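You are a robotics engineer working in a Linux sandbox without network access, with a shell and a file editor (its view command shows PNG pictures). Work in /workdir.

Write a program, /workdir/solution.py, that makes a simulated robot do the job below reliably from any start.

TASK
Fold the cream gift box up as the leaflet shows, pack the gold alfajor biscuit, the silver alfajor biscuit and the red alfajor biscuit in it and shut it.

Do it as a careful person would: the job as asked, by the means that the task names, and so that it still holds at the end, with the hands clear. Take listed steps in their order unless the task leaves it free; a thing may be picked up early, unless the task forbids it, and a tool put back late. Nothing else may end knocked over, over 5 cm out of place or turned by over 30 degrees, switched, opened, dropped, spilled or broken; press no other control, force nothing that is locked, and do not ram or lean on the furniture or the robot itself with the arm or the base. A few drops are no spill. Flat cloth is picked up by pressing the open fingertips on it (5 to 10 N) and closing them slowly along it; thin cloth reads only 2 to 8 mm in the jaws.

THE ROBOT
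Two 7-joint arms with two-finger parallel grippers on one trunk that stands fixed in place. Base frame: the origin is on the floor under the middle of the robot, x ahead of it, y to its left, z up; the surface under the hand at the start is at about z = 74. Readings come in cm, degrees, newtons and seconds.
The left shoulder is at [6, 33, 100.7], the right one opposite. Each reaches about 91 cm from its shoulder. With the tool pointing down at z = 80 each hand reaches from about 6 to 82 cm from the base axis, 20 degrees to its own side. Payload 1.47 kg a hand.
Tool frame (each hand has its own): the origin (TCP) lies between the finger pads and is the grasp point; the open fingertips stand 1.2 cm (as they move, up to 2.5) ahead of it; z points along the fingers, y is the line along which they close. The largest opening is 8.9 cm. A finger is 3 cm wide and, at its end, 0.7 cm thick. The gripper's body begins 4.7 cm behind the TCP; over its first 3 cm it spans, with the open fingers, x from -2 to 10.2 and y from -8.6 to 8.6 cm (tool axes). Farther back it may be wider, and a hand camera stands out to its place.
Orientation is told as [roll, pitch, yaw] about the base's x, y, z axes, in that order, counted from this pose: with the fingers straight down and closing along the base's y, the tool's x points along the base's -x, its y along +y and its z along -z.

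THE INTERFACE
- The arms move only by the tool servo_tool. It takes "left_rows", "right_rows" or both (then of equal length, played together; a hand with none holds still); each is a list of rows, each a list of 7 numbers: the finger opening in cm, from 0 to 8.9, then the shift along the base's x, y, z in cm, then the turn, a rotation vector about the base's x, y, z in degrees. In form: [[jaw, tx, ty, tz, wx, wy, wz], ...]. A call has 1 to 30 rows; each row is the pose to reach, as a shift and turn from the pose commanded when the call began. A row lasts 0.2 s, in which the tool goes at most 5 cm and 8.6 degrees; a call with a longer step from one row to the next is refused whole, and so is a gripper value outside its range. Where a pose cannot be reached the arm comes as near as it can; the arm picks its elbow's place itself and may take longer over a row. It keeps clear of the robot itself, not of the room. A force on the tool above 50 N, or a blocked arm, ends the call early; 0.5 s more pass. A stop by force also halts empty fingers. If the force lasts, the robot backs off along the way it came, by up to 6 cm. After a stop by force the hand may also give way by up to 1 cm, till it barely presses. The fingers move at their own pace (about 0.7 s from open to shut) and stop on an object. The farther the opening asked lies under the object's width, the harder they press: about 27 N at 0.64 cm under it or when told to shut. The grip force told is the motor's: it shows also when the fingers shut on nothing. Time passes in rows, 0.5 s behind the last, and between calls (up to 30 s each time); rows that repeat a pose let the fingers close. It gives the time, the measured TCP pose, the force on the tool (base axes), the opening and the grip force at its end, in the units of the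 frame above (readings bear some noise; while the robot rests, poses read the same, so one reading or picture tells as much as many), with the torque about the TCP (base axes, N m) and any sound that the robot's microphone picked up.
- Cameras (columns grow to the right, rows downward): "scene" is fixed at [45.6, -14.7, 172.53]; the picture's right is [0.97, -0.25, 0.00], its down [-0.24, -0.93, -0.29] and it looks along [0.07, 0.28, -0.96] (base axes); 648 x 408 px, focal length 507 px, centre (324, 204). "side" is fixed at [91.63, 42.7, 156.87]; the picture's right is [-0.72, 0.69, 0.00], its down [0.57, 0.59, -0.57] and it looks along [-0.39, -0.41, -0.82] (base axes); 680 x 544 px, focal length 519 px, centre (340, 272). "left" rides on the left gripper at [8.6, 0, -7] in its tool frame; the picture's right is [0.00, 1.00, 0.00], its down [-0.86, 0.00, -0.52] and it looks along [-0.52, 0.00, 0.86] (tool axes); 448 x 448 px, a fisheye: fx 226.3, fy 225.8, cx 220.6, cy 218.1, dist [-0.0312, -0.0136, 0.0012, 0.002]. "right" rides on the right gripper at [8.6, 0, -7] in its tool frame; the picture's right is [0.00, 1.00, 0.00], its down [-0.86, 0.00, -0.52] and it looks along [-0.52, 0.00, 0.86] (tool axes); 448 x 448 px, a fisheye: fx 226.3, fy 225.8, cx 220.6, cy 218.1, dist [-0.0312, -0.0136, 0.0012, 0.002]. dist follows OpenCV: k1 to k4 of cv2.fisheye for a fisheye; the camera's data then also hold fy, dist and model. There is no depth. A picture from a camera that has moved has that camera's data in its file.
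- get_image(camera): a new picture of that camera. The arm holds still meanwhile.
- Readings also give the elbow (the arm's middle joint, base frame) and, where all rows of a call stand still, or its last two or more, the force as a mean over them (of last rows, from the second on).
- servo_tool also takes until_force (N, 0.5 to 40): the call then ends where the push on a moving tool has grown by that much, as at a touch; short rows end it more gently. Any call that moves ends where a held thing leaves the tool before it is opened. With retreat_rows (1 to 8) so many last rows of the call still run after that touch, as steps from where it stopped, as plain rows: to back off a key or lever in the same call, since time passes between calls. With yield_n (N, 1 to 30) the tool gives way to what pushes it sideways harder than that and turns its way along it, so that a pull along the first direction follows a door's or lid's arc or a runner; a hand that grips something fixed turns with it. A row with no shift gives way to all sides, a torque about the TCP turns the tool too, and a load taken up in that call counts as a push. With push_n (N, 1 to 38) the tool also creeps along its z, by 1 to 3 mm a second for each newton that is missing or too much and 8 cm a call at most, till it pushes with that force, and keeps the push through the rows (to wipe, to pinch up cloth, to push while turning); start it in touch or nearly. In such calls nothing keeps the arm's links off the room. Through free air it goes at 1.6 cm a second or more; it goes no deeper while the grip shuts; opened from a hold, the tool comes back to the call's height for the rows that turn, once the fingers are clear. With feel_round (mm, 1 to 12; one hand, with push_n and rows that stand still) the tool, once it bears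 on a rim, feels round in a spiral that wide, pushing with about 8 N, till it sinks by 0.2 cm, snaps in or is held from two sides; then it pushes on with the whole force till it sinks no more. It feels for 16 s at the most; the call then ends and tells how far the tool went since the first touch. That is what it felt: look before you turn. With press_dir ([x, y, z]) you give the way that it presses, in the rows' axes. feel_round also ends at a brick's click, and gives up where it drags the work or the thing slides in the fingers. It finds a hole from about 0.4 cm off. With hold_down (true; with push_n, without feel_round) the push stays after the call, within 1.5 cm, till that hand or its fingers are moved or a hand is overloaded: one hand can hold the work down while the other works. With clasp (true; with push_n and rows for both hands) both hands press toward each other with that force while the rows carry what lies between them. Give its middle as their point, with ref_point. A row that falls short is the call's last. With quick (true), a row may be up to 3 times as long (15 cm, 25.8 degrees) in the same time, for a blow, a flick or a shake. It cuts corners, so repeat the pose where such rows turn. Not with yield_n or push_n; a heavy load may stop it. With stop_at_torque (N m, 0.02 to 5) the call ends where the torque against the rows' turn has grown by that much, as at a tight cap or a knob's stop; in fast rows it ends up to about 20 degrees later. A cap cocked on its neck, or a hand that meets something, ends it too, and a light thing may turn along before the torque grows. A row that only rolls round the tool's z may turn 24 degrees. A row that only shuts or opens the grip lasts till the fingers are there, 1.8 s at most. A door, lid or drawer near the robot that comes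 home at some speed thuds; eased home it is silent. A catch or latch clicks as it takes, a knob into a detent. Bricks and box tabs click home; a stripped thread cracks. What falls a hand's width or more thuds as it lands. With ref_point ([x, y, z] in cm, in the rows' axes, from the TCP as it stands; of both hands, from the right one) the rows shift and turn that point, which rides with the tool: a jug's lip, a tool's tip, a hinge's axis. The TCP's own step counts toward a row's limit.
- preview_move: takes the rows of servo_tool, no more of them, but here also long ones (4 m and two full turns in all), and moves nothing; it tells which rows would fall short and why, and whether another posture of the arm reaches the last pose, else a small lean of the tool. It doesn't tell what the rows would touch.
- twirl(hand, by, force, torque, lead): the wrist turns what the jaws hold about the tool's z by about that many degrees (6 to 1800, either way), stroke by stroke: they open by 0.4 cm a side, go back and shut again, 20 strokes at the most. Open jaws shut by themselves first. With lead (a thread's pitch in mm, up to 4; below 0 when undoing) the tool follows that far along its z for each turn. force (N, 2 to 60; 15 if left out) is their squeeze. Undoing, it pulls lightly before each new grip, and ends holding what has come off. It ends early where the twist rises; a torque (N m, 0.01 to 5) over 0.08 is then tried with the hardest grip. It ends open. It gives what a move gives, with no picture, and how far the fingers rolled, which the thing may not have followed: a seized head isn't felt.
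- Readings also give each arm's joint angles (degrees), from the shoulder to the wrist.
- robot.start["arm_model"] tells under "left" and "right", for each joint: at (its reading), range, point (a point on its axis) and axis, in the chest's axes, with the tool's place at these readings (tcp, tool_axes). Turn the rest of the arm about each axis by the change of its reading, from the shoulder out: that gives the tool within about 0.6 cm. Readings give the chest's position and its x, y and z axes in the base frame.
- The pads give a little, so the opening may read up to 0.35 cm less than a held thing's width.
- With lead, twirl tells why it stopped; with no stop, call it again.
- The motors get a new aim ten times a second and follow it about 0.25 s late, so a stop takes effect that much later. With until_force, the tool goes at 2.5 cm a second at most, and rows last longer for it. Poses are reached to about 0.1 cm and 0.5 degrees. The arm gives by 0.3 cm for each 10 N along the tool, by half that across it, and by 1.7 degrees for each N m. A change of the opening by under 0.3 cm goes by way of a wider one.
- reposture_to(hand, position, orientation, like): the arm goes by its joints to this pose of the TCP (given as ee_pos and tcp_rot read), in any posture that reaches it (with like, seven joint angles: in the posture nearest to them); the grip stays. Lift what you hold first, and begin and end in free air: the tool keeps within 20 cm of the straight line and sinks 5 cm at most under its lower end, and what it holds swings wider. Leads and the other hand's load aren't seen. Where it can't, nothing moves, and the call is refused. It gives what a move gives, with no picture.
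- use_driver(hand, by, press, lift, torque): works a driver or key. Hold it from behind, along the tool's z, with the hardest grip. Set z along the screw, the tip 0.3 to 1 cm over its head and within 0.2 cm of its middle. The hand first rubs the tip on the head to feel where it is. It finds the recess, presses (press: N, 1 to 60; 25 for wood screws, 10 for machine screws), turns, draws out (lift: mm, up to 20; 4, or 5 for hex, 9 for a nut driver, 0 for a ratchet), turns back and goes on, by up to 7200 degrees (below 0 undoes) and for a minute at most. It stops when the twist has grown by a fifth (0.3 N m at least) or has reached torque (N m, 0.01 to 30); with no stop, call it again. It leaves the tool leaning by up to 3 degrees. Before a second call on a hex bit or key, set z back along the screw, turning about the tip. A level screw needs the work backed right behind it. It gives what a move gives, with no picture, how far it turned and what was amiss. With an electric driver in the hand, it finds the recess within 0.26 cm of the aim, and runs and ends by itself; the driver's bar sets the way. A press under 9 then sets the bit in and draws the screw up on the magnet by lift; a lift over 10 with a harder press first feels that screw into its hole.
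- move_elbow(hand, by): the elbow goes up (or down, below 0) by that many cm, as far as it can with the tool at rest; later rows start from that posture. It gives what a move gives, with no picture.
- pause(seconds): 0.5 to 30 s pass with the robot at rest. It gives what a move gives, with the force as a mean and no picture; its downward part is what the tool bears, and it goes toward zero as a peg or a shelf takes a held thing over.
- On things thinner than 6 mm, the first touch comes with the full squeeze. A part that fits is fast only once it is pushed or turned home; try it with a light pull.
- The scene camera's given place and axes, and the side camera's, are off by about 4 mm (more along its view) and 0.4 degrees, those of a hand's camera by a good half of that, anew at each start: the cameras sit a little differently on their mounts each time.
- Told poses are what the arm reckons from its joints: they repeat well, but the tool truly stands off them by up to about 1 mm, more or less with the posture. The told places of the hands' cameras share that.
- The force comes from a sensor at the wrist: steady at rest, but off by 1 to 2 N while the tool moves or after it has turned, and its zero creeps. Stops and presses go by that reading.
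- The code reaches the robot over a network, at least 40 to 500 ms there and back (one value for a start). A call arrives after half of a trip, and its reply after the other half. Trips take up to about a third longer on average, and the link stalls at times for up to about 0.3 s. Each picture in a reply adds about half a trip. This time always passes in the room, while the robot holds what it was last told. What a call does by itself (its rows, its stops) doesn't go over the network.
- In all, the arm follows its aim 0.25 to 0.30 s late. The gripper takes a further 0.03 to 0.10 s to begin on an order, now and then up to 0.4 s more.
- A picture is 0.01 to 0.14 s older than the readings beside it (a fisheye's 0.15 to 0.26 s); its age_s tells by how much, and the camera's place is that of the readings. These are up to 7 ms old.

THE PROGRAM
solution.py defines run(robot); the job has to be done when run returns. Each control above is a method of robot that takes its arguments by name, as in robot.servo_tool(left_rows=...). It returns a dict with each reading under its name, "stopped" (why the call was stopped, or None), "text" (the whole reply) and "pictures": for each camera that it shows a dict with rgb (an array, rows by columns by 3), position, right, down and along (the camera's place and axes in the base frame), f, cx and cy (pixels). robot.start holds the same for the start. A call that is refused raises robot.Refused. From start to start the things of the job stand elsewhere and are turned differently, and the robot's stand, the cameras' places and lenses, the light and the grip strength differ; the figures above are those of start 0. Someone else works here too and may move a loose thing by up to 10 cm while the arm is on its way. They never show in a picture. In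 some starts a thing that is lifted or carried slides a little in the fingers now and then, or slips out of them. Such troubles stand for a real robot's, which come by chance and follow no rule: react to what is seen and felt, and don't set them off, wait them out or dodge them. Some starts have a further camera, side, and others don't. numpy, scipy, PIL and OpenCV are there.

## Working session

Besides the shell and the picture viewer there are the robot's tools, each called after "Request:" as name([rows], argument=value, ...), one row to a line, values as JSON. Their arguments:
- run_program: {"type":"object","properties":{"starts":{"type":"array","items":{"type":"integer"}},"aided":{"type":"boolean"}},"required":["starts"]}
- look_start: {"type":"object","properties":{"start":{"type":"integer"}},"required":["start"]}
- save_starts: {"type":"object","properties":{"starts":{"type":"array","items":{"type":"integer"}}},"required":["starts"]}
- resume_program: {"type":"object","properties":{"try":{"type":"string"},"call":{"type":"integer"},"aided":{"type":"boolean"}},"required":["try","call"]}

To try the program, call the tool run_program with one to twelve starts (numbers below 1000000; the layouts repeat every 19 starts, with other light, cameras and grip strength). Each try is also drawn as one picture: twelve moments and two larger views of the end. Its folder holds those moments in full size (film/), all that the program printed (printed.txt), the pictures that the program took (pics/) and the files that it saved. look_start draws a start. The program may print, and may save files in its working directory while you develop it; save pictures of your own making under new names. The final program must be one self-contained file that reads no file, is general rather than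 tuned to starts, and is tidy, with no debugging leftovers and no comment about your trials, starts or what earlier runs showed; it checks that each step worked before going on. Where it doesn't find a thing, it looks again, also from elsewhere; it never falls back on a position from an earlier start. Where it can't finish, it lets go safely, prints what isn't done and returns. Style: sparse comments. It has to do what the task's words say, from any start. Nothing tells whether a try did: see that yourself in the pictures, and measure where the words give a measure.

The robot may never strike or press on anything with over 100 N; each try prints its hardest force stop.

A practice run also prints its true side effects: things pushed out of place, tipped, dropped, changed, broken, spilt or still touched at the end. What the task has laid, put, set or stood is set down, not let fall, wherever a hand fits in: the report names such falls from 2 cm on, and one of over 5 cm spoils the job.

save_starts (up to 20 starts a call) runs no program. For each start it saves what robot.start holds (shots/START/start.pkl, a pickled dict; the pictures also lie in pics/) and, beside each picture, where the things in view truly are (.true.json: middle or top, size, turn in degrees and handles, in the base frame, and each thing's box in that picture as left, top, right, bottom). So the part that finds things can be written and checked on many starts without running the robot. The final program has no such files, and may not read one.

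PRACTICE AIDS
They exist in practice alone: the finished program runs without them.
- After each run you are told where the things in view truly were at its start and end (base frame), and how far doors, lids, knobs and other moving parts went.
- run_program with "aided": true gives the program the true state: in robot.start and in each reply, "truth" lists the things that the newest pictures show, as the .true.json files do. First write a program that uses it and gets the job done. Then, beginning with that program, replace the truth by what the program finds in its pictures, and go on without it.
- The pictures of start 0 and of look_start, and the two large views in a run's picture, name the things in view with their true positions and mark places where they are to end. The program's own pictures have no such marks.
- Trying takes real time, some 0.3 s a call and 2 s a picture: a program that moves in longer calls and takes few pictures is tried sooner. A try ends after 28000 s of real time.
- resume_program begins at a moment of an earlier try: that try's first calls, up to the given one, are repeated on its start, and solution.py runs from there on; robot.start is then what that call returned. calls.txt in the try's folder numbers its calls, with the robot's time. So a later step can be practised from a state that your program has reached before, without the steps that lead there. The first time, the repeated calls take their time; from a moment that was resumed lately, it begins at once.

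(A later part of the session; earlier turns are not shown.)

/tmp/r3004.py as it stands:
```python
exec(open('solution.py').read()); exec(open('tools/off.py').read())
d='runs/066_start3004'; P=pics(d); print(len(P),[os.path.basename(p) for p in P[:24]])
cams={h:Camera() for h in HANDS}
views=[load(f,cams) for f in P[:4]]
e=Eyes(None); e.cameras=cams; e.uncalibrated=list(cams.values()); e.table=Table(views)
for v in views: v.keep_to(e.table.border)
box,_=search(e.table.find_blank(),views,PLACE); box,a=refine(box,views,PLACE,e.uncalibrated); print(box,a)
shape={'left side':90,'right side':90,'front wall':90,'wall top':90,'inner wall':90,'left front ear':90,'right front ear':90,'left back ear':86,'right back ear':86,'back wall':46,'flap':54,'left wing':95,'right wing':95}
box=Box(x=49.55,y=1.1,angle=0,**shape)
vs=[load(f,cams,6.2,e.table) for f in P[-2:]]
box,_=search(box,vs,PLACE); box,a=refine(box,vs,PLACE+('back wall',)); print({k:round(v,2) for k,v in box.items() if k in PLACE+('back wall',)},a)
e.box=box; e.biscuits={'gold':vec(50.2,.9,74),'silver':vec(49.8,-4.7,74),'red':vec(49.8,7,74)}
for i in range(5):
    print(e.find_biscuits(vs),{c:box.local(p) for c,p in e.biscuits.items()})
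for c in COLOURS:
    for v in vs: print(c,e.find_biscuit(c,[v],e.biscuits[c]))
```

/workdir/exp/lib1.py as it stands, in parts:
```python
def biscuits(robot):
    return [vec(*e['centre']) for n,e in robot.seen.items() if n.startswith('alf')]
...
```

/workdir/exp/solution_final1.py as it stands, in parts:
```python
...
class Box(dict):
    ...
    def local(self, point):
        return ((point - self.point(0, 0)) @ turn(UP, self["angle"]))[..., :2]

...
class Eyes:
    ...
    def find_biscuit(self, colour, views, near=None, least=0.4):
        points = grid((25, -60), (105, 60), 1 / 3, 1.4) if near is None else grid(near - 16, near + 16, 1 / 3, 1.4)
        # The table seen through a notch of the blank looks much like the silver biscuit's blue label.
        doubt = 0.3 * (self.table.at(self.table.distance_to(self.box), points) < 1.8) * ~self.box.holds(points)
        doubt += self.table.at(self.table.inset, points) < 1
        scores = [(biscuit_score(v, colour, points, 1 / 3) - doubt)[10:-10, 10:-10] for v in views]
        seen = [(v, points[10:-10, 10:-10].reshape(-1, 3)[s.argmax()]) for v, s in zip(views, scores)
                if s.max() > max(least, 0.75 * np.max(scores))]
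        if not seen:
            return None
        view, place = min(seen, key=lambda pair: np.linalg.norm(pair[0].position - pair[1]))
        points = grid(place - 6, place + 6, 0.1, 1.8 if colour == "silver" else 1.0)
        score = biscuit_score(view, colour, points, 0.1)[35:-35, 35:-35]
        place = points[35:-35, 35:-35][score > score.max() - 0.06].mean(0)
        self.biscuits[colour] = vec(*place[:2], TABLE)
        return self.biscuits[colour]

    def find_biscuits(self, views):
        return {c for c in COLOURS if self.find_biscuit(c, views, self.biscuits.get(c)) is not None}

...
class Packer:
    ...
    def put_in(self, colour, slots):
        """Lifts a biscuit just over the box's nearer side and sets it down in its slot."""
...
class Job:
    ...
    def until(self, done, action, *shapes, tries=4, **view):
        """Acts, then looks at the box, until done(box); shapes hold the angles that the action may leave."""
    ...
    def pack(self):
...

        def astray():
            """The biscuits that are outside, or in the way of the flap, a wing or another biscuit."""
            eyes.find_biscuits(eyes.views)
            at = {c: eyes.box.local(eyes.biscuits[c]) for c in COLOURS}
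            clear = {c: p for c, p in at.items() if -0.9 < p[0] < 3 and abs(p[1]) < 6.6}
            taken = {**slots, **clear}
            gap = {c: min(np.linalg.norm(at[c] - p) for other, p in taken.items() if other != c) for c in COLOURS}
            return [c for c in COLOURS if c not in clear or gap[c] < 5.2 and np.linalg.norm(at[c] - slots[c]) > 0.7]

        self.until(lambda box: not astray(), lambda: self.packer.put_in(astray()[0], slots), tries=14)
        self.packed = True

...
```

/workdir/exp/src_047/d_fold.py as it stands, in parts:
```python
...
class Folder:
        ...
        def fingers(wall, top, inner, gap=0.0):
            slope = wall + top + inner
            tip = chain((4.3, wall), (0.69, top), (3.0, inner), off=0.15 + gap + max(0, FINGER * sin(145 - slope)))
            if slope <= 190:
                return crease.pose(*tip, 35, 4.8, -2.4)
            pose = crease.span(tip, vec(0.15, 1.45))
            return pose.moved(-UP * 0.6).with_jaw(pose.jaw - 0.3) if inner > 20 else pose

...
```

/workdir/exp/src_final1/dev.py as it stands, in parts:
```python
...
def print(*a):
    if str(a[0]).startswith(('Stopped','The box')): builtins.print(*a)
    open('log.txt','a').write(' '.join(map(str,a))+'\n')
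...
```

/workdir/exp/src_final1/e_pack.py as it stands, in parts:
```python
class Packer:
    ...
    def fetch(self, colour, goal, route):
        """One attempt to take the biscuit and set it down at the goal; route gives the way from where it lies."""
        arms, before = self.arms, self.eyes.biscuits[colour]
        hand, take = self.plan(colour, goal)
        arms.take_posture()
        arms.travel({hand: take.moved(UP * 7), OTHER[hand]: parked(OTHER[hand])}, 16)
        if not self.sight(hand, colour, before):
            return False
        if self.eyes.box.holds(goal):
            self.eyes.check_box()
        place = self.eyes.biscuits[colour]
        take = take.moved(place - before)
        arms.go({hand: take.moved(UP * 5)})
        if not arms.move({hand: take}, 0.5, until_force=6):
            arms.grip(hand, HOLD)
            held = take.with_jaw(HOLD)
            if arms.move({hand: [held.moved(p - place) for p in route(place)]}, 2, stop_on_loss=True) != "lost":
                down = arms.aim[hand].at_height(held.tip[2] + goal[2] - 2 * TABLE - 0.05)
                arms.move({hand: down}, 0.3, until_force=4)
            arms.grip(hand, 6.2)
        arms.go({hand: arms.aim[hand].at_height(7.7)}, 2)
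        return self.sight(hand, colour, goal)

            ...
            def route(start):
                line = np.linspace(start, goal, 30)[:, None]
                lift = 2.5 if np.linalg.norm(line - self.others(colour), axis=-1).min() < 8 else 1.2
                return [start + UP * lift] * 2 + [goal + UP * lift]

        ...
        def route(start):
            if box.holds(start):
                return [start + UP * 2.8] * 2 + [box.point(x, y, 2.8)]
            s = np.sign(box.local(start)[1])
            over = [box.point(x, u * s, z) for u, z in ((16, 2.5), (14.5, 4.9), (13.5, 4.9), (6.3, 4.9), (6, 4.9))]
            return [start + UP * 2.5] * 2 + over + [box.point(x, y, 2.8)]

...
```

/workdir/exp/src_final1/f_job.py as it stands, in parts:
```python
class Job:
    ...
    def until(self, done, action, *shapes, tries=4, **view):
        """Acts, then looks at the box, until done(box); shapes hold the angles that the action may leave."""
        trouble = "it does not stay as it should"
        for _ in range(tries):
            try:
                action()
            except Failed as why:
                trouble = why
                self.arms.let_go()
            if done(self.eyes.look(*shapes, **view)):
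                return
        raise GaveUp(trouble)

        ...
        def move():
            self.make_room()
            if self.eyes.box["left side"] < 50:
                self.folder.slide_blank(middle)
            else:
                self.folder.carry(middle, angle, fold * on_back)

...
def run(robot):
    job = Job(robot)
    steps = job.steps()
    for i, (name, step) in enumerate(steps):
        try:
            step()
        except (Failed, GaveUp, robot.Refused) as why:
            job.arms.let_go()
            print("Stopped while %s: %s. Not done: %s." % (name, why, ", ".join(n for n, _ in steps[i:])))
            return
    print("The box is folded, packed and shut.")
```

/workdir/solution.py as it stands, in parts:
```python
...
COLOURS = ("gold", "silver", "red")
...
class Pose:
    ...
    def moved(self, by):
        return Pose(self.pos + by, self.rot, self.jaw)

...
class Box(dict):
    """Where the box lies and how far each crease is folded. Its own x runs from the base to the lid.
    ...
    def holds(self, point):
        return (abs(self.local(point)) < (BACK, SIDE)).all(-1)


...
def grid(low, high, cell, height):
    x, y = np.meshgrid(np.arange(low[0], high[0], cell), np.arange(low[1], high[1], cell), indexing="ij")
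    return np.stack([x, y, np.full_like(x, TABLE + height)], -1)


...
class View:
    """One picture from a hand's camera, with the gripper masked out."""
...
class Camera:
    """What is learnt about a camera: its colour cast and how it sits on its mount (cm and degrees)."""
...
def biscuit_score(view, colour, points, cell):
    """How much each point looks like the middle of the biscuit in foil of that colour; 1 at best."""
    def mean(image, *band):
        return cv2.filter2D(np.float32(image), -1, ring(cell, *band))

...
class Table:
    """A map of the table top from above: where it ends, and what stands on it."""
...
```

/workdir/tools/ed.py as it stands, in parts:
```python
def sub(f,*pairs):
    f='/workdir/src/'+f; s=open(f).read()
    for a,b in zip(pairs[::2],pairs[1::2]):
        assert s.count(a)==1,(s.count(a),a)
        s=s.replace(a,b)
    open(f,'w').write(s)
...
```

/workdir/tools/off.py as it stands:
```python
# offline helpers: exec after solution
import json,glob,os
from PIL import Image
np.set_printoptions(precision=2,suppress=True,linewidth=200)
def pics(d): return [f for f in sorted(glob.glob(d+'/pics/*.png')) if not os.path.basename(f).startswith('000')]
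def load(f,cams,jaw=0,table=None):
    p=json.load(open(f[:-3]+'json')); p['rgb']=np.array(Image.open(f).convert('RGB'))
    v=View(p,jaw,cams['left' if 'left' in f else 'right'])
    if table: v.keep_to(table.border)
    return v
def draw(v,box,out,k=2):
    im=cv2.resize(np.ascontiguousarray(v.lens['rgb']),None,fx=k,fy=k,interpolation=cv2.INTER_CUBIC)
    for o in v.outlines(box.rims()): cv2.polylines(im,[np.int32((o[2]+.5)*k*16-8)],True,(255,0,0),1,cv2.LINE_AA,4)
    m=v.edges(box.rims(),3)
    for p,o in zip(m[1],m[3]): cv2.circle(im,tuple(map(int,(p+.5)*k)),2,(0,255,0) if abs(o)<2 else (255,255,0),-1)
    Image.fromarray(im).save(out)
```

```bash
cd /workdir && sed -n 40,62p src/dev.py; grep -n "  b " src/dev.py; cat > /tmp/bias.py <<'E'
import pickle,sys
exec(open('solution.py').read()); exec(open('tools/off.py').read())
from multiprocessing import Pool
def one(d):
    S=pickle.load(open(d+'/state7.pkl','rb')); S8=pickle.load(open(d+'/state8.pkl','rb'))
    t=Table.__new__(Table); t.__dict__.update(S['table']); out=[]
    for f in sorted(glob.glob(d+'/fit*.pkl')):
        n=int(f[-7:-4])
        if not S['n']-2<=n<=S8['n']: continue
        g,b,names,q,seen,vs,border=pickle.load(open(f,'rb')); box=Box(b)
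        T=np.array([x['middle'] for x in (seen.values() if isinstance(seen,dict) else seen) if 'biscuit' in x['name']])
        for lens,gains,err in vs:
            cam=Camera(); cam.gains,cam.error=gains,err; v=View(lens,0,cam)
            for p in T:
                best=None
                for c in COLOURS:
                    pts=grid(p-6,p+6,0.1,1.8 if c=='silver' else 1.0)
                    s=biscuit_score(v,c,pts,0.1)[35:-35,35:-35]
                    if best is None or s.max()>best[0]: best=(s.max(),c,pts[35:-35,35:-35][s>s.max()-0.06].mean(0))
                sc,c,e=best
                if sc<0.4: continue
                ray=(p-v.position); sl=ray[:2]/-ray[2]
                out.append((c,bool(box.holds(p)),sc,*sl,*(e-p)[:2]))
    return out
if __name__=='__main__':
    D=[d for d in sorted(glob.glob('runs/065*')+glob.glob('runs/059*')) if os.path.exists(d+'/state8.pkl')]
    R=sum(Pool(6).map(one,D),[])
    for c in COLOURS:
        for inb in (0,1):
            A=np.array([r[2:] for r in R if r[0]==c and r[1]==inb]); sl,e=A[:,1:3],A[:,3:5]
            k=(sl*e).sum()/(sl*sl).sum()
            print(c,'in' if inb else 'out',len(A),'height too low by %.2f'%k,'rms %.2f -> %.2f'%(np.sqrt((e**2).sum(1).mean()),np.sqrt(((e-k*sl)**2).sum(1).mean())),'slope %.2f'%np.linalg.norm(sl,axis=1).mean())
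E
python3 /tmp/bias.py
```

```text
                if extra: print('   !',extra)
            return r
        return call
_run,_look,_refine,_fb,_cal,_steps=run,Eyes.look,refine,Eyes.find_biscuit,Eyes.calibrate,Job.steps
DEV={}
def refine(box,views,names,cameras=()):
    b,q=_refine(box,views,names,cameras); r=DEV['r']; t=''
    if '' in r.seen:
        e=r.seen['']; a=e['yaw']+90; p=vec(*e['centre'])+heading(a)*5.65*(cos(e['tilt'])-1)
        t='err(%.2f %.2f %.1f)'%(b['x']-p[0],b['y']-p[1],wrap(b['angle']-a))
    tr=lambda n:'/%.0f'%r.seen[n]['now'] if n in r.seen else '/%.0f'%r.seen['']['tilt'] if n=='tipped' and '' in r.seen else ''
    print('== %d fit q%.2f'%(r.n,q),t,*['%s=%.1f%s'%(n,b[n],tr(n.replace('wing','lid wing').replace('flap','lid flap'))) for n in names],*[c.error for c in cameras])
    pickle.dump((dict(box),dict(b),names,q,r.seen,[(v.lens,v.camera.gains,v.camera.error) for v in views],DEV['job'].eyes.table.border),open('fit%03d.pkl'%r.n,'wb'))
    return b,q
def fb(s,c,views,*a,**k):
    p=_fb(s,c,views,*a,**k); T=[vec(*e['centre']) for n,e in DEV['r'].seen.items() if n.startswith('alf')]
    print('  b',c,None if p is None else p[:2],*([min(((p-t)[:2] for t in T),key=np.linalg.norm)] if T and p is not None else []))
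    return p
Eyes.find_biscuit=fb
Failed.__init__=lambda s,*a:print('## FAILED',*a)
def steps(job):
    DEV['job']=job; e=job.eyes; out=[]
    def wrapd(i,n,f):multiprocessing.pool.RemoteTraceback: 
"""
Traceback (most recent call last):
  File "/tmp/bias.py", line 11, in one
    T=np.array([x['middle'] for x in (seen.values() if isinstance(seen,dict) else seen) if 'biscuit' in x['name']])
                ~^^^^^^^^^^
KeyError: 'middle'
"""

The above exception was the direct cause of the following exception:

Traceback (most recent call last):
  File "/tmp/bias.py", line 27, in <module>
    R=sum(Pool(6).map(one,D),[])
          ~~~~~~~~~~~^^^^^^^
KeyError: 'middle'
```

```bash
cd /workdir && sed -i "s/T=np.array(\[x\['middle'\].*/T=np.array([x['centre'] for k,x in seen.items() if k.startswith('alf')])/" /tmp/bias.py && python3 /tmp/bias.py
```

```text
gold out 9 height too low by -0.19 rms 0.42 -> 0.31 slope 1.33
gold in 136 height too low by 0.88 rms 0.50 -> 0.14 slope 0.55
silver out 23 height too low by 0.05 rms 0.19 -> 0.17 slope 1.18
silver in 86 height too low by 0.35 rms 0.24 -> 0.13 slope 0.55
red out 53 height too low by -0.02 rms 0.23 -> 0.23 slope 1.36
red in 38 height too low by 1.08 rms 0.69 -> 0.32 slope 0.53
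```

```bash
cd /workdir && python3 - <<'E'
exec(open('tools/ed.py').read())
sub('c_vision.py','''        points = grid(place - 6, place + 6, 0.1, 1.8 if colour == "silver" else 1.0)
''','''        points = grid(place - 6, place + 6, 0.1, (1.8 if colour == "silver" else 1.0) + 0.6 * self.box.holds(place))
''')
sub('f_job.py','''
        def astray():
            """The biscuits that are outside, or in the way of the flap, a wing or another biscuit."""
            eyes.find_biscuits(eyes.views)
            at = {c: eyes.box.local(eyes.biscuits[c]) for c in COLOURS}
            clear = {c: p for c, p in at.items() if -0.9 < p[0] < 3 and abs(p[1]) < 6.6}
''','''        astray = []

        def packed(box):
            """No biscuit is outside, or in the way of the flap, a wing or another biscuit."""
            eyes.find_biscuits(eyes.views)
            at = {c: box.local(eyes.biscuits[c]) for c in COLOURS}
            clear = {c: p for c, p in at.items() if -0.9 < p[0] < 3 and abs(p[1]) < 6.7}
''','''            return [c for c in COLOURS if c not in clear or gap[c] < 5.2 and np.linalg.norm(at[c] - slots[c]) > 0.7]

        self.until(lambda box: not astray(), lambda: self.packer.put_in(astray()[0], slots), tries=14)
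''','''            astray[:] = [c for c in COLOURS if c not in clear or gap[c] < 5 and np.linalg.norm(at[c] - slots[c]) > 0.7]
            return not astray

        if not packed(eyes.box):
            self.until(packed, lambda: self.packer.put_in(astray[0], slots), tries=14)
''')
E
./build.sh; awk 'length>120' solution.py; diff exp/solution_final1.py solution.py
cat > /tmp/bias2.py <<'E'
import pickle,sys
exec(open(sys.argv[1]).read()); exec(open('tools/off.py').read())
from multiprocessing import Pool
def one(d):
    S8=pickle.load(open(d+'/state8.pkl','rb'))
    t=Table.__new__(Table); t.__dict__.update(S8['table'])
    f=[f for f in sorted(glob.glob(d+'/fit*.pkl')) if int(f[-7:-4])<=S8['n']][-1]
    g,b,names,q,seen,vs,border=pickle.load(open(f,'rb'))
    e=Eyes(None); e.table=t; e.box=Box(b); e.biscuits=dict(S8['biscuits'])
    T=np.array([x['centre'] for k,x in seen.items() if k.startswith('alf')]); V=[]
    for lens,gains,err in vs:
        cam=Camera(); cam.gains,cam.error=gains,err; V.append(View(lens,0,cam))
    assert len(e.find_biscuits(V))==3
    at={c:e.box.local(e.biscuits[c]) for c in COLOURS}
    return [np.linalg.norm((T-e.biscuits[c])[:,:2],axis=1).min() for c in COLOURS]+[np.linalg.norm(at['gold']-at[c]) for c in ('silver','red')]+[abs(at[c][1]) for c in ('silver','red')]+[min(p[0] for p in at.values())]
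if __name__=='__main__':
    D=[d for d in sorted(glob.glob('runs/065*')+glob.glob('runs/059*')) if os.path.exists(d+'/state8.pkl')]
    R=np.array(Pool(6).map(one,D)); print('err g s r | gap gs gr | y s r | minx'); print(R.mean(0),R.min(0),R.max(0),sep='\n')
E
python3 /tmp/bias2.py exp/solution_final1.py; python3 /tmp/bias2.py solution.py; python3 /tmp/r3004.py | sed -n 4,5p
```

```text
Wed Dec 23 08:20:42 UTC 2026
660c660
<         points = grid(place - 6, place + 6, 0.1, 1.8 if colour == "silver" else 1.0)
---
>         points = grid(place - 6, place + 6, 0.1, (1.8 if colour == "silver" else 1.0) + 0.6 * self.box.holds(place))
1288a1289
>         astray = []
1290,1291c1291,1292
<         def astray():
<             """The biscuits that are outside, or in the way of the flap, a wing or another biscuit."""
---
>         def packed(box):
>             """No biscuit is outside, or in the way of the flap, a wing or another biscuit."""
1293,1294c1294,1295
<             at = {c: eyes.box.local(eyes.biscuits[c]) for c in COLOURS}
<             clear = {c: p for c, p in at.items() if -0.9 < p[0] < 3 and abs(p[1]) < 6.6}
---
>             at = {c: box.local(eyes.biscuits[c]) for c in COLOURS}
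>             clear = {c: p for c, p in at.items() if -0.9 < p[0] < 3 and abs(p[1]) < 6.7}
1297c1298,1299
<             return [c for c in COLOURS if c not in clear or gap[c] < 5.2 and np.linalg.norm(at[c] - slots[c]) > 0.7]
---
>             astray[:] = [c for c in COLOURS if c not in clear or gap[c] < 5 and np.linalg.norm(at[c] - slots[c]) > 0.7]
>             return not astray
1299c1301,1302
<         self.until(lambda box: not astray(), lambda: self.packer.put_in(astray()[0], slots), tries=14)
---
>         if not packed(eyes.box):
>             self.until(packed, lambda: self.packer.put_in(astray[0], slots), tries=14)
err g s r | gap gs gr | y s r | minx
[0.5  0.18 0.15 5.4  6.07 5.51 5.94 0.23]
[ 0.35  0.07  0.03  4.86  5.39  5.35  5.81 -0.01]
[0.61 0.32 0.28 6.12 6.62 5.69 6.12 0.38]
err g s r | gap gs gr | y s r | minx
[0.14 0.14 0.18 5.7  6.17 5.73 6.13 0.31]
[0.03 0.03 0.03 5.5  5.93 5.56 5.99 0.11]
[0.28 0.3  0.38 5.99 6.42 5.91 6.31 0.46]
{'silver', 'red', 'gold'} {'gold': array([ 0.83, -0.21]), 'silver': array([ 0.33, -5.97]), 'red': array([0.38, 6.2 ])}
{'silver', 'red', 'gold'} {'gold': array([ 0.8 , -0.22]), 'silver': array([ 0.32, -5.96]), 'red': array([0.4, 6.2])}
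```

```bash
cd /workdir && python3 - <<'E'
exec(open('tools/ed.py').read())
sub('f_job.py','''                trouble = why
''','''                trouble = why
                print("An attempt failed: %s." % why)
''','''        except (Failed, GaveUp, robot.Refused) as why:
''','''        except Exception as why:  # whatever went wrong, the hands must come clear
''')
sub('e_pack.py','''            if arms.move({hand: [held.moved(p - place) for p in route(place)]}, 2, stop_on_loss=True) != "lost":
''','''            if arms.move({hand: [held.moved(p - place) for p in route(place)]}, 2, stop_on_loss=True) == "lost":
                print("The %s biscuit slipped out of the fingers." % colour)
            else:
''')
E
./build.sh; awk 'length>120' solution.py; python3 -m pyflakes solution.py 2>&1 | head -3; python3 -c "exec(open('solution.py').read())"; cp solution.py exp/solution_final2.py; rm -rf exp/src_final2; cp -r src exp/src_final2
cat > tools/calls.py <<'E'
import sys,glob,numpy as np
for d in sorted(glob.glob('runs/%s_*'%sys.argv[1])):
    L=[l.split() for l in open(d+'/calls.txt') if l[0].isdigit()]
    t=np.array([float(l[1]) for l in L]); n=[l[3] for l in L]; dt=np.diff(t,prepend=0)
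    P=np.array([x for x,k in zip(dt,n) if k=='pause']); lat=np.median(P[P<1.6])-0.5
    import collections
    c=collections.Counter(np.round(P[P>1.7]-lat).astype(int).tolist())
    print(d[5:],len(L),'lat %.2f'%lat,'repost',n.count('reposture_to')//2,'pics',n.count('get_image'),'pauses',sorted(c.items()))
E
python3 tools/calls.py 066
```

```text
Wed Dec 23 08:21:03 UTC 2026
python3.13: No module named pyflakes
066_start3002 607 lat 0.80 repost 23 pics 139 pauses [(2, 7), (3, 8), (4, 4), (5, 1), (7, 2), (8, 5)]
066_start3003 602 lat 0.60 repost 23 pics 136 pauses [(2, 7), (3, 8), (4, 4), (5, 1), (7, 2), (8, 5)]
066_start3004 562 lat 0.70 repost 22 pics 126 pauses [(2, 7), (3, 8), (4, 3), (5, 1), (7, 1), (8, 5)]
066_start3005 637 lat 0.60 repost 25 pics 140 pauses [(2, 7), (3, 8), (4, 4), (5, 1), (7, 2), (8, 5)]
066_start3006 608 lat 0.60 repost 23 pics 139 pauses [(2, 7), (3, 8), (4, 4), (5, 1), (7, 2), (8, 5)]
066_start3007 610 lat 0.70 repost 24 pics 136 pauses [(2, 7), (3, 8), (4, 4), (5, 1), (7, 2), (8, 5)]
066_start3008 661 lat 0.80 repost 26 pics 150 pauses [(2, 7), (3, 8), (4, 4), (5, 1), (7, 2), (8, 5)]
066_start3009 616 lat 1.00 repost 24 pics 137 pauses [(2, 7), (3, 8), (4, 4), (5, 1), (7, 2), (8, 5)]
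066_start3010 627 lat 0.60 repost 24 pics 138 pauses [(2, 7), (3, 8), (4, 4), (5, 1), (7, 2), (8, 5)]
066_start3011 627 lat 0.90 repost 24 pics 142 pauses [(2, 7), (3, 8), (4, 4), (5, 1), (7, 2), (8, 5)]
066_start3012 634 lat 0.60 repost 24 pics 142 pauses [(2, 7), (3, 8), (4, 4), (5, 1), (7, 2), (8, 5)]
066_start3013 688 lat 0.60 repost 27 pics 152 pauses [(2, 7), (3, 8), (4, 4), (5, 1), (7, 2), (8, 5)]
```

Request:
run_program(starts=[3014,3015,3016,3017,3018,3019,3020,3021,3022,3023,3024,3025])

```text
start 3014: the program ran to its end; ended at 1213 s after 643 calls; force stops 0; side effects: none; picture: runs/067_start3014/film.png
truly, at the start (base frame, cm): cream gift box middle [53.7, -4.5, 74.1], turned 161.0 degrees; alfajor biscuit middle [52.9, 27.0, 74.9], turned 148.0 degrees; cream gift box inside top [53.7, -4.7, 74.3], turned 161.0 degrees; alfajor biscuit middle [56.8, -33.7, 74.9], turned 89.0 degrees; alfajor biscuit middle [58.7, 18.1, 74.9], turned 4.0 degrees; cream gift box right front ear middle [44.8, 7.1, 74.1], turned to -0.0 degrees (shut 90.0, open 0.0); cream gift box right lid wing middle [38.1, -15.3, 74.1], turned to 0.0 degrees (shut 90.0, open 0.0); cream gift box lid middle [48.8, -18.8, 74.1], turned to -0.0 degrees (shut 90.0, open 0.0); cream gift box lid flap middle [46.5, -25.3, 74.1], turned to 0.0 degrees (shut 90.0, open 0.0); cream gift box back wall middle [51.2, -11.9, 74.1], turned to -0.0 degrees (shut 90.0, open 0.0); cream gift box right back ear middle [39.6, -7.8, 74.1], turned to 0.0 degrees (shut 90.0, open 0.0); cream gift box inner wall middle [57.9, 7.6, 74.1], turned to -0.0 degrees (shut 90.0, open 0.0); cream gift box wall top middle [57.1, 5.3, 74.1], turned to -0.0 degrees (shut 90.0,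 open 0.0); cream gift box front wall middle [56.3, 2.9, 74.1], turned to -0.0 degrees (shut 90.0, open 0.0); cream gift box right side middle [42.1, -0.5, 74.1], turned to 0.0 degrees (shut 90.0, open 0.0); cream gift box left lid wing middle [59.3, -22.7, 74.1], turned to 0.0 degrees (shut 90.0, open 0.0)
truly, at the end (base frame, cm): cream gift box middle [54.1, 1.2, 74.1], turned 0.0 degrees; alfajor biscuit middle [54.1, 1.8, 75.2], turned -121.0 degrees; cream gift box inside top [54.1, 1.3, 74.3], turned 0.0 degrees; alfajor biscuit middle [59.9, 1.1, 75.2], turned 178.0 degrees; alfajor biscuit middle [48.2, 1.7, 75.2], turned 95.0 degrees; cream gift box left back ear middle [46.4, 6.5, 76.3], turned to 89.3 degrees (shut 90.0, open 0.0); cream gift box back wall middle [54.1, 6.9, 76.3], turned to 87.1 degrees (shut 90.0, open 0.0); cream gift box wall top middle [54.1, -4.2, 78.4], turned to 91.9 degrees (shut 90.0, open 0.0); cream gift box left front ear middle [46.7, -4.2, 76.3], turned to 89.5 degrees (shut 90.0, open 0.0); cream gift box front wall middle [54.2, -4.5, 76.3], turned to 89.3 degrees (shut 90.0, open 0.0); cream gift box inner wall middle [54.1, -3.8, 76.3], turned to 87.2 degrees (shut 90.0, open 0.0); cream gift box lid flap middle [54.1, -3.4, 76.6], turned to 85.9 degrees (shut 90.0, open 0.0); cream gift box lid middle [54.1, 1.9, 78.4], turned to 93.5 degrees (shut 90.0, open 0.0); cream gift box right back ear middle [61.9, 6.5, 76.3], turned to 89.3 degrees (shut 90.0, open 0.0); cream gift box left lid wing middle [44.5, 1.6, 76.8], turned to 94.3 degrees (shut 90.0, open 0.0); cream gift box left side middle [44.0, 1.1, 76.3], turned to 89.6 degrees (shut 90.0, open 0.0)
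truly, parts that move: cream gift box right front ear turns from 90 (shut) to 0 (open) degrees: -0 at the start, -10.7 to 147.3 on the way, 89.5 at the end; cream gift box right lid wing turns from 90 (shut) to 0 (open) degrees: 0 at the start, -0.1 to 163.2 on the way, 96.1 at the end; cream gift box lid turns from 90 (shut) to 0 (open) degrees: -0 at the start, -0.1 to 93.5 on the way, 93.5 at the end; cream gift box lid flap turns from 90 (shut) to 0 (open) degrees: 0 at the start, 0 to 103.4 on the way, 85.9 at the end; cream gift box back wall turns from 90 (shut) to 0 (open) degrees: -0 at the start, -0.3 to 90.6 on the way, 87.1 at the end; cream gift box right back ear turns from 90 (shut) to 0 (open) degrees: 0 at the start, -10.7 to 146.6 on the way, 89.3 at the end; cream gift box inner wall turns from 90 (shut) to 0 (open) degrees: -0 at the start, -1.4 to 109.2 on the way, 87.2 at the end; cream gift box wall top turns from 90 (shut) to 0 (open) degrees: -0 at the start, -0.5 to 98.1 on the way, 91.9 at the end
The box is folded, packed and shut.

start 3015: the program ran to its end; ended at 1147 s after 628 calls; force stops 0; side effects: none; picture: runs/067_start3015/film.png
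truly, at the start (base frame, cm): cream gift box middle [65.9, 16.9, 74.1], turned 169.0 degrees; alfajor biscuit middle [52.2, 34.5, 74.9], turned 176.0 degrees; cream gift box inside top [65.8, 16.8, 74.3], turned 169.0 degrees; alfajor biscuit middle [48.6, -7.7, 74.9], turned -1.0 degrees; alfajor biscuit middle [46.0, 18.4, 74.9], turned 132.0 degrees; cream gift box lid flap middle [61.5, -4.6, 74.1], turned to 0.0 degrees (shut 90.0, open 0.0); cream gift box right lid wing middle [51.8, 4.1, 74.1], turned to 0.0 degrees (shut 90.0, open 0.0); cream gift box lid middle [62.9, 2.1, 74.1], turned to -0.0 degrees (shut 90.0, open 0.0); cream gift box right back ear middle [52.3, 11.8, 74.1], turned to 0.0 degrees (shut 90.0, open 0.0); cream gift box right front ear middle [55.4, 27.3, 74.1], turned to -0.0 degrees (shut 90.0, open 0.0); cream gift box back wall middle [64.3, 9.3, 74.1], turned to -0.0 degrees (shut 90.0, open 0.0); cream gift box left lid wing middle [73.8, -0.3, 74.1], turned to 0.0 degrees (shut 90.0, open 0.0); cream gift box right side middle [53.8, 19.4, 74.1], turned to 0.0 degrees (shut 90.0, open 0.0); cream gift box inner wall middle [68.4, 29.4, 74.1], turned to -0.0 degrees (shut 90.0, open 0.0); cream gift box wall top middle [67.9, 27.1, 74.1], turned to -0.0 degrees (shut 90.0, open 0.0); cream gift box front wall middle [67.4, 24.6, 74.1], turned to -0.0 degrees (shut 90.0, open 0.0)
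truly, at the end (base frame, cm): cream gift box middle [54.0, 1.0, 74.1], turned 0.0 degrees; alfajor biscuit middle [54.2, 1.6, 75.2], turned -94.0 degrees; cream gift box inside top [54.0, 1.2, 74.3], turned 0.0 degrees; alfajor biscuit middle [59.9, 0.8, 75.2], turned 88.0 degrees; alfajor biscuit middle [48.0, 1.4, 75.2], turned -138.0 degrees; cream gift box left back ear middle [46.3, 6.4, 76.3], turned to 89.3 degrees (shut 90.0, open 0.0); cream gift box back wall middle [54.1, 6.8, 76.3], turned to 87.1 degrees (shut 90.0, open 0.0); cream gift box wall top middle [54.0, -4.3, 78.5], turned to 88.7 degrees (shut 90.0, open 0.0); cream gift box left front ear middle [46.6, -4.3, 76.3], turned to 89.5 degrees (shut 90.0, open 0.0); cream gift box front wall middle [54.0, -4.6, 76.3], turned to 89.3 degrees (shut 90.0, open 0.0); cream gift box inner wall middle [54.0, -3.9, 76.4], turned to 90.3 degrees (shut 90.0, open 0.0); cream gift box lid flap middle [54.0, -3.5, 76.7], turned to 86.1 degrees (shut 90.0, open 0.0); cream gift box lid middle [54.1, 1.8, 78.4], turned to 93.3 degrees (shut 90.0, open 0.0); cream gift box right back ear middle [61.8, 6.4, 76.3], turned to 89.3 degrees (shut 90.0, open 0.0); cream gift box left lid wing middle [44.4, 1.5, 76.9], turned to 92.6 degrees (shut 90.0, open 0.0); cream gift box left side middle [43.9, 1.1, 76.3], turned to 89.5 degrees (shut 90.0, open 0.0)
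truly, parts that move: cream gift box lid flap turns from 90 (shut) to 0 (open) degrees: 0 at the start, -0.1 to 106.5 on the way, 86.1 at the end; cream gift box right lid wing turns from 90 (shut) to 0 (open) degrees: 0 at the start, -0.1 to 159.9 on the way, 94.1 at the end; cream gift box lid turns from 90 (shut) to 0 (open) degrees: -0 at the start, -0.1 to 93.3 on the way, 93.3 at the end; cream gift box right back ear turns from 90 (shut) to 0 (open) degrees: 0 at the start, -9.9 to 149 on the way, 89.3 at the end; cream gift box right front ear turns from 90 (shut) to 0 (open) degrees: -0 at the start, -9.9 to 149.6 on the way, 89.5 at the end; cream gift box back wall turns from 90 (shut) to 0 (open) degrees: -0 at the start, -0.1 to 90.6 on the way, 87.1 at the end; cream gift box left lid wing turns from 90 (shut) to 0 (open) degrees: 0 at the start, 0 to 157.1 on the way, 92.6 at the end; cream gift box right side turns from 90 (shut) to 0 (open) degrees: 0 at the start, 0 to 139.1 on the way, 89.1 at the end
The box is folded, packed and shut.

start 3016: the program ran to its end; ended at 372 s after 231 calls; force stops 0; side effects: none; picture: runs/067_start3016/film.png
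truly, at the start (base frame, cm): cream gift box middle [58.9, -1.4, 74.1], turned -28.0 degrees; alfajor biscuit middle [51.1, 29.9, 74.9], turned -167.0 degrees; cream gift box inside top [59.0, -1.2, 74.3], turned -28.0 degrees; alfajor biscuit middle [70.9, -22.5, 74.9], turned 142.0 degrees; alfajor biscuit middle [75.2, 28.6, 74.9], turned 118.0 degrees; cream gift box inner wall middle [52.9, -12.6, 74.1], turned to -0.0 degrees (shut 90.0, open 0.0); cream gift box wall top middle [54.0, -10.5, 74.1], turned to -0.0 degrees (shut 90.0, open 0.0); cream gift box left front ear middle [44.3, -2.6, 74.1], turned to -0.0 degrees (shut 90.0, open 0.0); cream gift box left back ear middle [51.8, 11.3, 74.1], turned to 0.0 degrees (shut 90.0, open 0.0); cream gift box front wall middle [55.2, -8.3, 74.1], turned to -0.0 degrees (shut 90.0, open 0.0); cream gift box left lid wing middle [56.3, 17.5, 74.1], turned to 0.0 degrees (shut 90.0, open 0.0); cream gift box left side middle [48.1, 4.5, 74.1], turned to 0.0 degrees (shut 90.0, open 0.0); cream gift box right front ear middle [65.9, -14.3, 74.1], turned to -0.0 degrees (shut 90.0, open 0.0); cream gift box back wall middle [62.6, 5.5, 74.1], turned to -0.0 degrees (shut 90.0, open 0.0); cream gift box lid middle [66.1, 11.9, 74.1], turned to -0.0 degrees (shut 90.0, open 0.0); cream gift box right side middle [69.8, -7.2, 74.1], turned to 0.0 degrees (shut 90.0, open 0.0)
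truly, at the end (base frame, cm): cream gift box middle [49.9, 0.9, 74.1], turned -88.0 degrees; alfajor biscuit middle [51.1, 29.9, 74.9], turned -167.0 degrees; cream gift box inside top [50.1, 0.9, 74.3], turned -88.0 degrees; alfajor biscuit middle [70.9, -22.5, 74.9], turned 142.0 degrees; alfajor biscuit middle [75.2, 28.6, 74.9], turned 118.0 degrees; cream gift box left side middle [49.6, 11.4, 76.3], turned to 81.7 degrees (shut 90.0, open 0.0); cream gift box left front ear middle [41.6, 11.2, 76.3], turned to -0.9 degrees (shut 90.0, open 0.0); cream gift box right side middle [50.2, -9.9, 76.2], turned to 71.2 degrees (shut 90.0, open 0.0); cream gift box left back ear middle [57.4, 11.6, 76.3], turned to -0.9 degrees (shut 90.0, open 0.0); cream gift box right front ear middle [44.7, -7.5, 77.1], turned to 86.2 degrees (shut 90.0, open 0.0); cream gift box right back ear middle [55.8, -7.5, 77.0], turned to 82.1 degrees (shut 90.0, open 0.0); cream gift box left lid wing middle [65.0, 12.6, 74.2], turned to 0.0 degrees (shut 90.0, open 0.0); cream gift box right lid wing middle [65.6, -9.9, 74.2], turned to 0.2 degrees (shut 90.0, open 0.0); cream gift box front wall middle [42.1, 0.7, 74.2], turned to 0.0 degrees (shut 90.0, open 0.0); cream gift box wall top middle [39.6, 0.6, 74.2], turned to -0.0 degrees (shut 90.0, open 0.0); cream gift box back wall middle [57.8, 1.1, 74.2], turned to 0.0 degrees (shut 90.0, open 0.0)
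truly, parts that move: cream gift box inner wall turns from 90 (shut) to 0 (open) degrees: -0 at the start, -0 to -0 on the way, -0 at the end; cream gift box wall top turns from 90 (shut) to 0 (open) degrees: -0 at the start, -0 to -0 on the way, -0 at the end; cream gift box left front ear turns from 90 (shut) to 0 (open) degrees: -0 at the start, -8.8 to 0.3 on the way, -0.9 at the end; cream gift box left back ear turns from 90 (shut) to 0 (open) degrees: 0 at the start, -8.8 to 0.2 on the way, -0.9 at the end; cream gift box front wall turns from 90 (shut) to 0 (open) degrees: -0 at the start, -0 to 0.1 on the way, 0 at the end; cream gift box left lid wing turns from 90 (shut) to 0 (open) degrees: 0 at the start, -0.1 to 0 on the way, 0 at the end; cream gift box left side turns from 90 (shut) to 0 (open) degrees: 0 at the start, -0.1 to 138.6 on the way, 81.7 at the end; cream gift box right front ear turns from 90 (shut) to 0 (open) degrees: -0 at the start, -8.3 to 148.8 on the way, 86.2 at the end
Stopped while turning the ears in: it does not stay as it should. Not done: turning the ears in, folding and locking the front wall, folding the back wall, folding the lid's flap and wings, packing the biscuits, shutting the lid.

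start 3017: the program ran to its end; ended at 948 s after 570 calls; force stops 0; side effects: none; picture: runs/067_start3017/film.png
truly, at the start (base frame, cm): cream gift box middle [59.9, -5.7, 74.1], turned -158.0 degrees; alfajor biscuit middle [39.6, 27.3, 74.9], turned 72.0 degrees; cream gift box inside top [60.0, -5.9, 74.3], turned -158.0 degrees; alfajor biscuit middle [44.1, -34.8, 74.9], turned -163.0 degrees; alfajor biscuit middle [50.5, 25.3, 74.9], turned 74.0 degrees; cream gift box right side middle [48.5, -10.4, 74.1], turned to 0.0 degrees (shut 90.0, open 0.0); cream gift box right back ear middle [51.4, -17.6, 74.1], turned to 0.0 degrees (shut 90.0, open 0.0); cream gift box right front ear middle [45.5, -3.0, 74.1], turned to -0.0 degrees (shut 90.0, open 0.0); cream gift box right lid wing middle [55.3, -24.2, 74.1], turned to 0.0 degrees (shut 90.0, open 0.0); cream gift box back wall middle [62.8, -13.0, 74.1], turned to -0.0 degrees (shut 90.0, open 0.0); cream gift box front wall middle [56.9, 1.5, 74.1], turned to -0.0 degrees (shut 90.0, open 0.0); cream gift box wall top middle [56.0, 3.8, 74.1], turned to -0.0 degrees (shut 90.0, open 0.0); cream gift box lid middle [65.6, -19.8, 74.1], turned to -0.0 degrees (shut 90.0, open 0.0); cream gift box inner wall middle [55.1, 6.1, 74.1], turned to -0.0 degrees (shut 90.0, open 0.0); cream gift box lid flap middle [68.2, -26.1, 74.1], turned to 0.0 degrees (shut 90.0, open 0.0); cream gift box left side middle [71.3, -1.1, 74.1], turned to 0.0 degrees (shut 90.0, open 0.0)
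truly, at the end (base frame, cm): cream gift box middle [54.1, 0.8, 74.1], turned 0.0 degrees; alfajor biscuit middle [54.1, 1.6, 75.2], turned 164.0 degrees; cream gift box inside top [54.1, 1.0, 74.3], turned 0.0 degrees; alfajor biscuit middle [59.7, 0.8, 75.2], turned -74.0 degrees; alfajor biscuit middle [48.2, 1.4, 75.2], turned 164.0 degrees; cream gift box left back ear middle [46.4, 6.2, 76.3], turned to 89.3 degrees (shut 90.0, open 0.0); cream gift box wall top middle [54.1, -4.5, 78.5], turned to 90.2 degrees (shut 90.0, open 0.0); cream gift box back wall middle [54.1, 6.6, 76.3], turned to 87.1 degrees (shut 90.0, open 0.0); cream gift box left front ear middle [46.7, -4.5, 76.3], turned to 89.5 degrees (shut 90.0, open 0.0); cream gift box front wall middle [54.1, -4.8, 76.3], turned to 89.3 degrees (shut 90.0, open 0.0); cream gift box inner wall middle [54.1, -4.1, 76.3], turned to 88.9 degrees (shut 90.0, open 0.0); cream gift box lid flap middle [54.1, -3.7, 76.6], turned to 85.8 degrees (shut 90.0, open 0.0); cream gift box lid middle [54.1, 1.6, 78.4], turned to 93.6 degrees (shut 90.0, open 0.0); cream gift box right back ear middle [61.9, 6.2, 76.3], turned to 89.3 degrees (shut 90.0, open 0.0); cream gift box left lid wing middle [44.5, 1.3, 76.8], turned to 93.7 degrees (shut 90.0, open 0.0); cream gift box left side middle [44.0, 0.8, 76.3], turned to 89.6 degrees (shut 90.0, open 0.0)
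truly, parts that move: cream gift box right side turns from 90 (shut) to 0 (open) degrees: 0 at the start, 0 to 139.4 on the way, 89.2 at the end; cream gift box right back ear turns from 90 (shut) to 0 (open) degrees: 0 at the start, -10.6 to 147.9 on the way, 89.3 at the end; cream gift box right front ear turns from 90 (shut) to 0 (open) degrees: -0 at the start, -10.6 to 147.8 on the way, 89.5 at the end; cream gift box right lid wing turns from 90 (shut) to 0 (open) degrees: 0 at the start, -0.1 to 157.8 on the way, 93.8 at the end; cream gift box back wall turns from 90 (shut) to 0 (open) degrees: -0 at the start, -0.1 to 90.6 on the way, 87.1 at the end; cream gift box front wall turns from 90 (shut) to 0 (open) degrees: -0 at the start, -0 to 90.8 on the way, 89.3 at the end; cream gift box wall top turns from 90 (shut) to 0 (open) degrees: -0 at the start, -0.4 to 98.2 on the way, 90.2 at the end; cream gift box lid turns from 90 (shut) to 0 (open) degrees: -0 at the start, -0.2 to 93.6 on the way, 93.6 at the end
The box is folded, packed and shut.

start 3018: the program ran to its end; ended at 988 s after 629 calls; force stops 0; side effects: none; picture: runs/067_start3018/film.png
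truly, at the start (base frame, cm): cream gift box middle [53.2, -7.1, 74.1], turned -112.0 degrees; alfajor biscuit middle [41.1, 14.7, 74.9], turned 162.0 degrees; cream gift box inside top [53.3, -7.1, 74.3], turned -112.0 degrees; alfajor biscuit middle [45.2, -31.1, 74.9], turned 154.0 degrees; alfajor biscuit middle [62.8, 11.8, 74.9], turned 107.0 degrees; cream gift box left front ear middle [50.4, 7.4, 74.1], turned to -0.0 degrees (shut 90.0, open 0.0); cream gift box right side middle [48.5, -18.5, 74.1], turned to 0.0 degrees (shut 90.0, open 0.0); cream gift box right back ear middle [55.7, -21.4, 74.1], turned to 0.0 degrees (shut 90.0, open 0.0); cream gift box right front ear middle [41.1, -15.4, 74.1], turned to -0.0 degrees (shut 90.0, open 0.0); cream gift box inner wall middle [41.4, -2.2, 74.1], turned to -0.0 degrees (shut 90.0, open 0.0); cream gift box wall top middle [43.6, -3.1, 74.1], turned to -0.0 degrees (shut 90.0, open 0.0); cream gift box left side middle [57.9, 4.3, 74.1], turned to 0.0 degrees (shut 90.0, open 0.0); cream gift box front wall middle [45.9, -4.1, 74.1], turned to -0.0 degrees (shut 90.0, open 0.0); cream gift box right lid wing middle [63.1, -23.3, 74.1], turned to 0.0 degrees (shut 90.0, open 0.0); cream gift box back wall middle [60.4, -10.0, 74.1], turned to -0.0 degrees (shut 90.0, open 0.0); cream gift box left back ear middle [65.0, 1.3, 74.1], turned to 0.0 degrees (shut 90.0, open 0.0)
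truly, at the end (base frame, cm): cream gift box middle [53.9, 1.2, 74.1], turned 0.0 degrees; alfajor biscuit middle [54.1, 1.7, 75.2], turned -109.0 degrees; cream gift box inside top [53.9, 1.4, 74.3], turned 0.0 degrees; alfajor biscuit middle [59.5, 1.1, 75.2], turned -120.0 degrees; alfajor biscuit middle [47.9, 1.4, 75.2], turned -146.0 degrees; cream gift box left back ear middle [46.2, 6.6, 76.3], turned to 89.3 degrees (shut 90.0, open 0.0); cream gift box back wall middle [53.9, 7.0, 76.3], turned to 87.0 degrees (shut 90.0, open 0.0); cream gift box wall top middle [53.9, -4.2, 78.5], turned to 90.0 degrees (shut 90.0, open 0.0); cream gift box left front ear middle [46.4, -4.1, 76.3], turned to 89.5 degrees (shut 90.0, open 0.0); cream gift box front wall middle [53.9, -4.5, 76.3], turned to 89.3 degrees (shut 90.0, open 0.0); cream gift box inner wall middle [53.9, -3.8, 76.3], turned to 89.0 degrees (shut 90.0, open 0.0); cream gift box lid middle [53.9, 1.9, 78.5], turned to 92.8 degrees (shut 90.0, open 0.0); cream gift box lid flap middle [53.9, -3.3, 76.8], turned to 86.6 degrees (shut 90.0, open 0.0); cream gift box right back ear middle [61.7, 6.5, 76.3], turned to 89.3 degrees (shut 90.0, open 0.0); cream gift box left lid wing middle [44.3, 1.7, 76.9], turned to 92.5 degrees (shut 90.0, open 0.0); cream gift box left side middle [43.7, 1.2, 76.3], turned to 89.4 degrees (shut 90.0, open 0.0)
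truly, parts that move: cream gift box left front ear turns from 90 (shut) to 0 (open) degrees: -0 at the start, -8.5 to 144.2 on the way, 89.5 at the end; cream gift box right side turns from 90 (shut) to 0 (open) degrees: 0 at the start, 0 to 138.3 on the way, 89.2 at the end; cream gift box right back ear turns from 90 (shut) to 0 (open) degrees: 0 at the start, -8.1 to 146.4 on the way, 89.3 at the end; cream gift box right front ear turns from 90 (shut) to 0 (open) degrees: -0 at the start, -8.1 to 146.2 on the way, 89.5 at the end; cream gift box inner wall turns from 90 (shut) to 0 (open) degrees: -0 at the start, -2 to 107.2 on the way, 89 at the end; cream gift box wall top turns from 90 (shut) to 0 (open) degrees: -0 at the start, -0.4 to 98.6 on the way, 90 at the end; cream gift box left side turns from 90 (shut) to 0 (open) degrees: 0 at the start, -0.1 to 138.5 on the way, 89.4 at the end; cream gift box front wall turns from 90 (shut) to 0 (open) degrees: -0 at the start, -0 to 91.4 on the way, 89.3 at the end
The red biscuit slipped out of the fingers.
The red biscuit slipped out of the fingers.
The box is folded, packed and shut.

start 3019: the program ran to its end; ended at 1218 s after 694 calls; force stops 0; side effects: none; picture: runs/067_start3019/film.png
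truly, at the start (base frame, cm): cream gift box middle [63.3, -3.3, 74.1], turned 117.0 degrees; alfajor biscuit middle [54.1, 19.4, 74.9], turned -62.0 degrees; cream gift box inside top [63.2, -3.4, 74.3], turned 117.0 degrees; alfajor biscuit middle [77.5, -24.6, 74.9], turned 77.0 degrees; alfajor biscuit middle [71.7, 21.0, 74.9], turned 85.0 degrees; cream gift box lid flap middle [43.8, -13.4, 74.1], turned to 0.0 degrees (shut 90.0, open 0.0); cream gift box lid middle [49.9, -10.3, 74.1], turned to -0.0 degrees (shut 90.0, open 0.0); cream gift box left lid wing middle [54.8, -20.4, 74.1], turned to 0.0 degrees (shut 90.0, open 0.0); cream gift box right lid wing middle [44.5, -0.4, 74.1], turned to 0.0 degrees (shut 90.0, open 0.0); cream gift box back wall middle [56.4, -6.9, 74.1], turned to -0.0 degrees (shut 90.0, open 0.0); cream gift box left back ear middle [62.1, -17.8, 74.1], turned to 0.0 degrees (shut 90.0, open 0.0); cream gift box right back ear middle [50.8, 4.0, 74.1], turned to 0.0 degrees (shut 90.0, open 0.0); cream gift box right side middle [57.7, 7.6, 74.1], turned to 0.0 degrees (shut 90.0, open 0.0); cream gift box left side middle [69.0, -14.3, 74.1], turned to 0.0 degrees (shut 90.0, open 0.0); cream gift box right front ear middle [64.8, 11.3, 74.1], turned to -0.0 degrees (shut 90.0, open 0.0); cream gift box front wall middle [70.3, 0.3, 74.1], turned to -0.0 degrees (shut 90.0, open 0.0)
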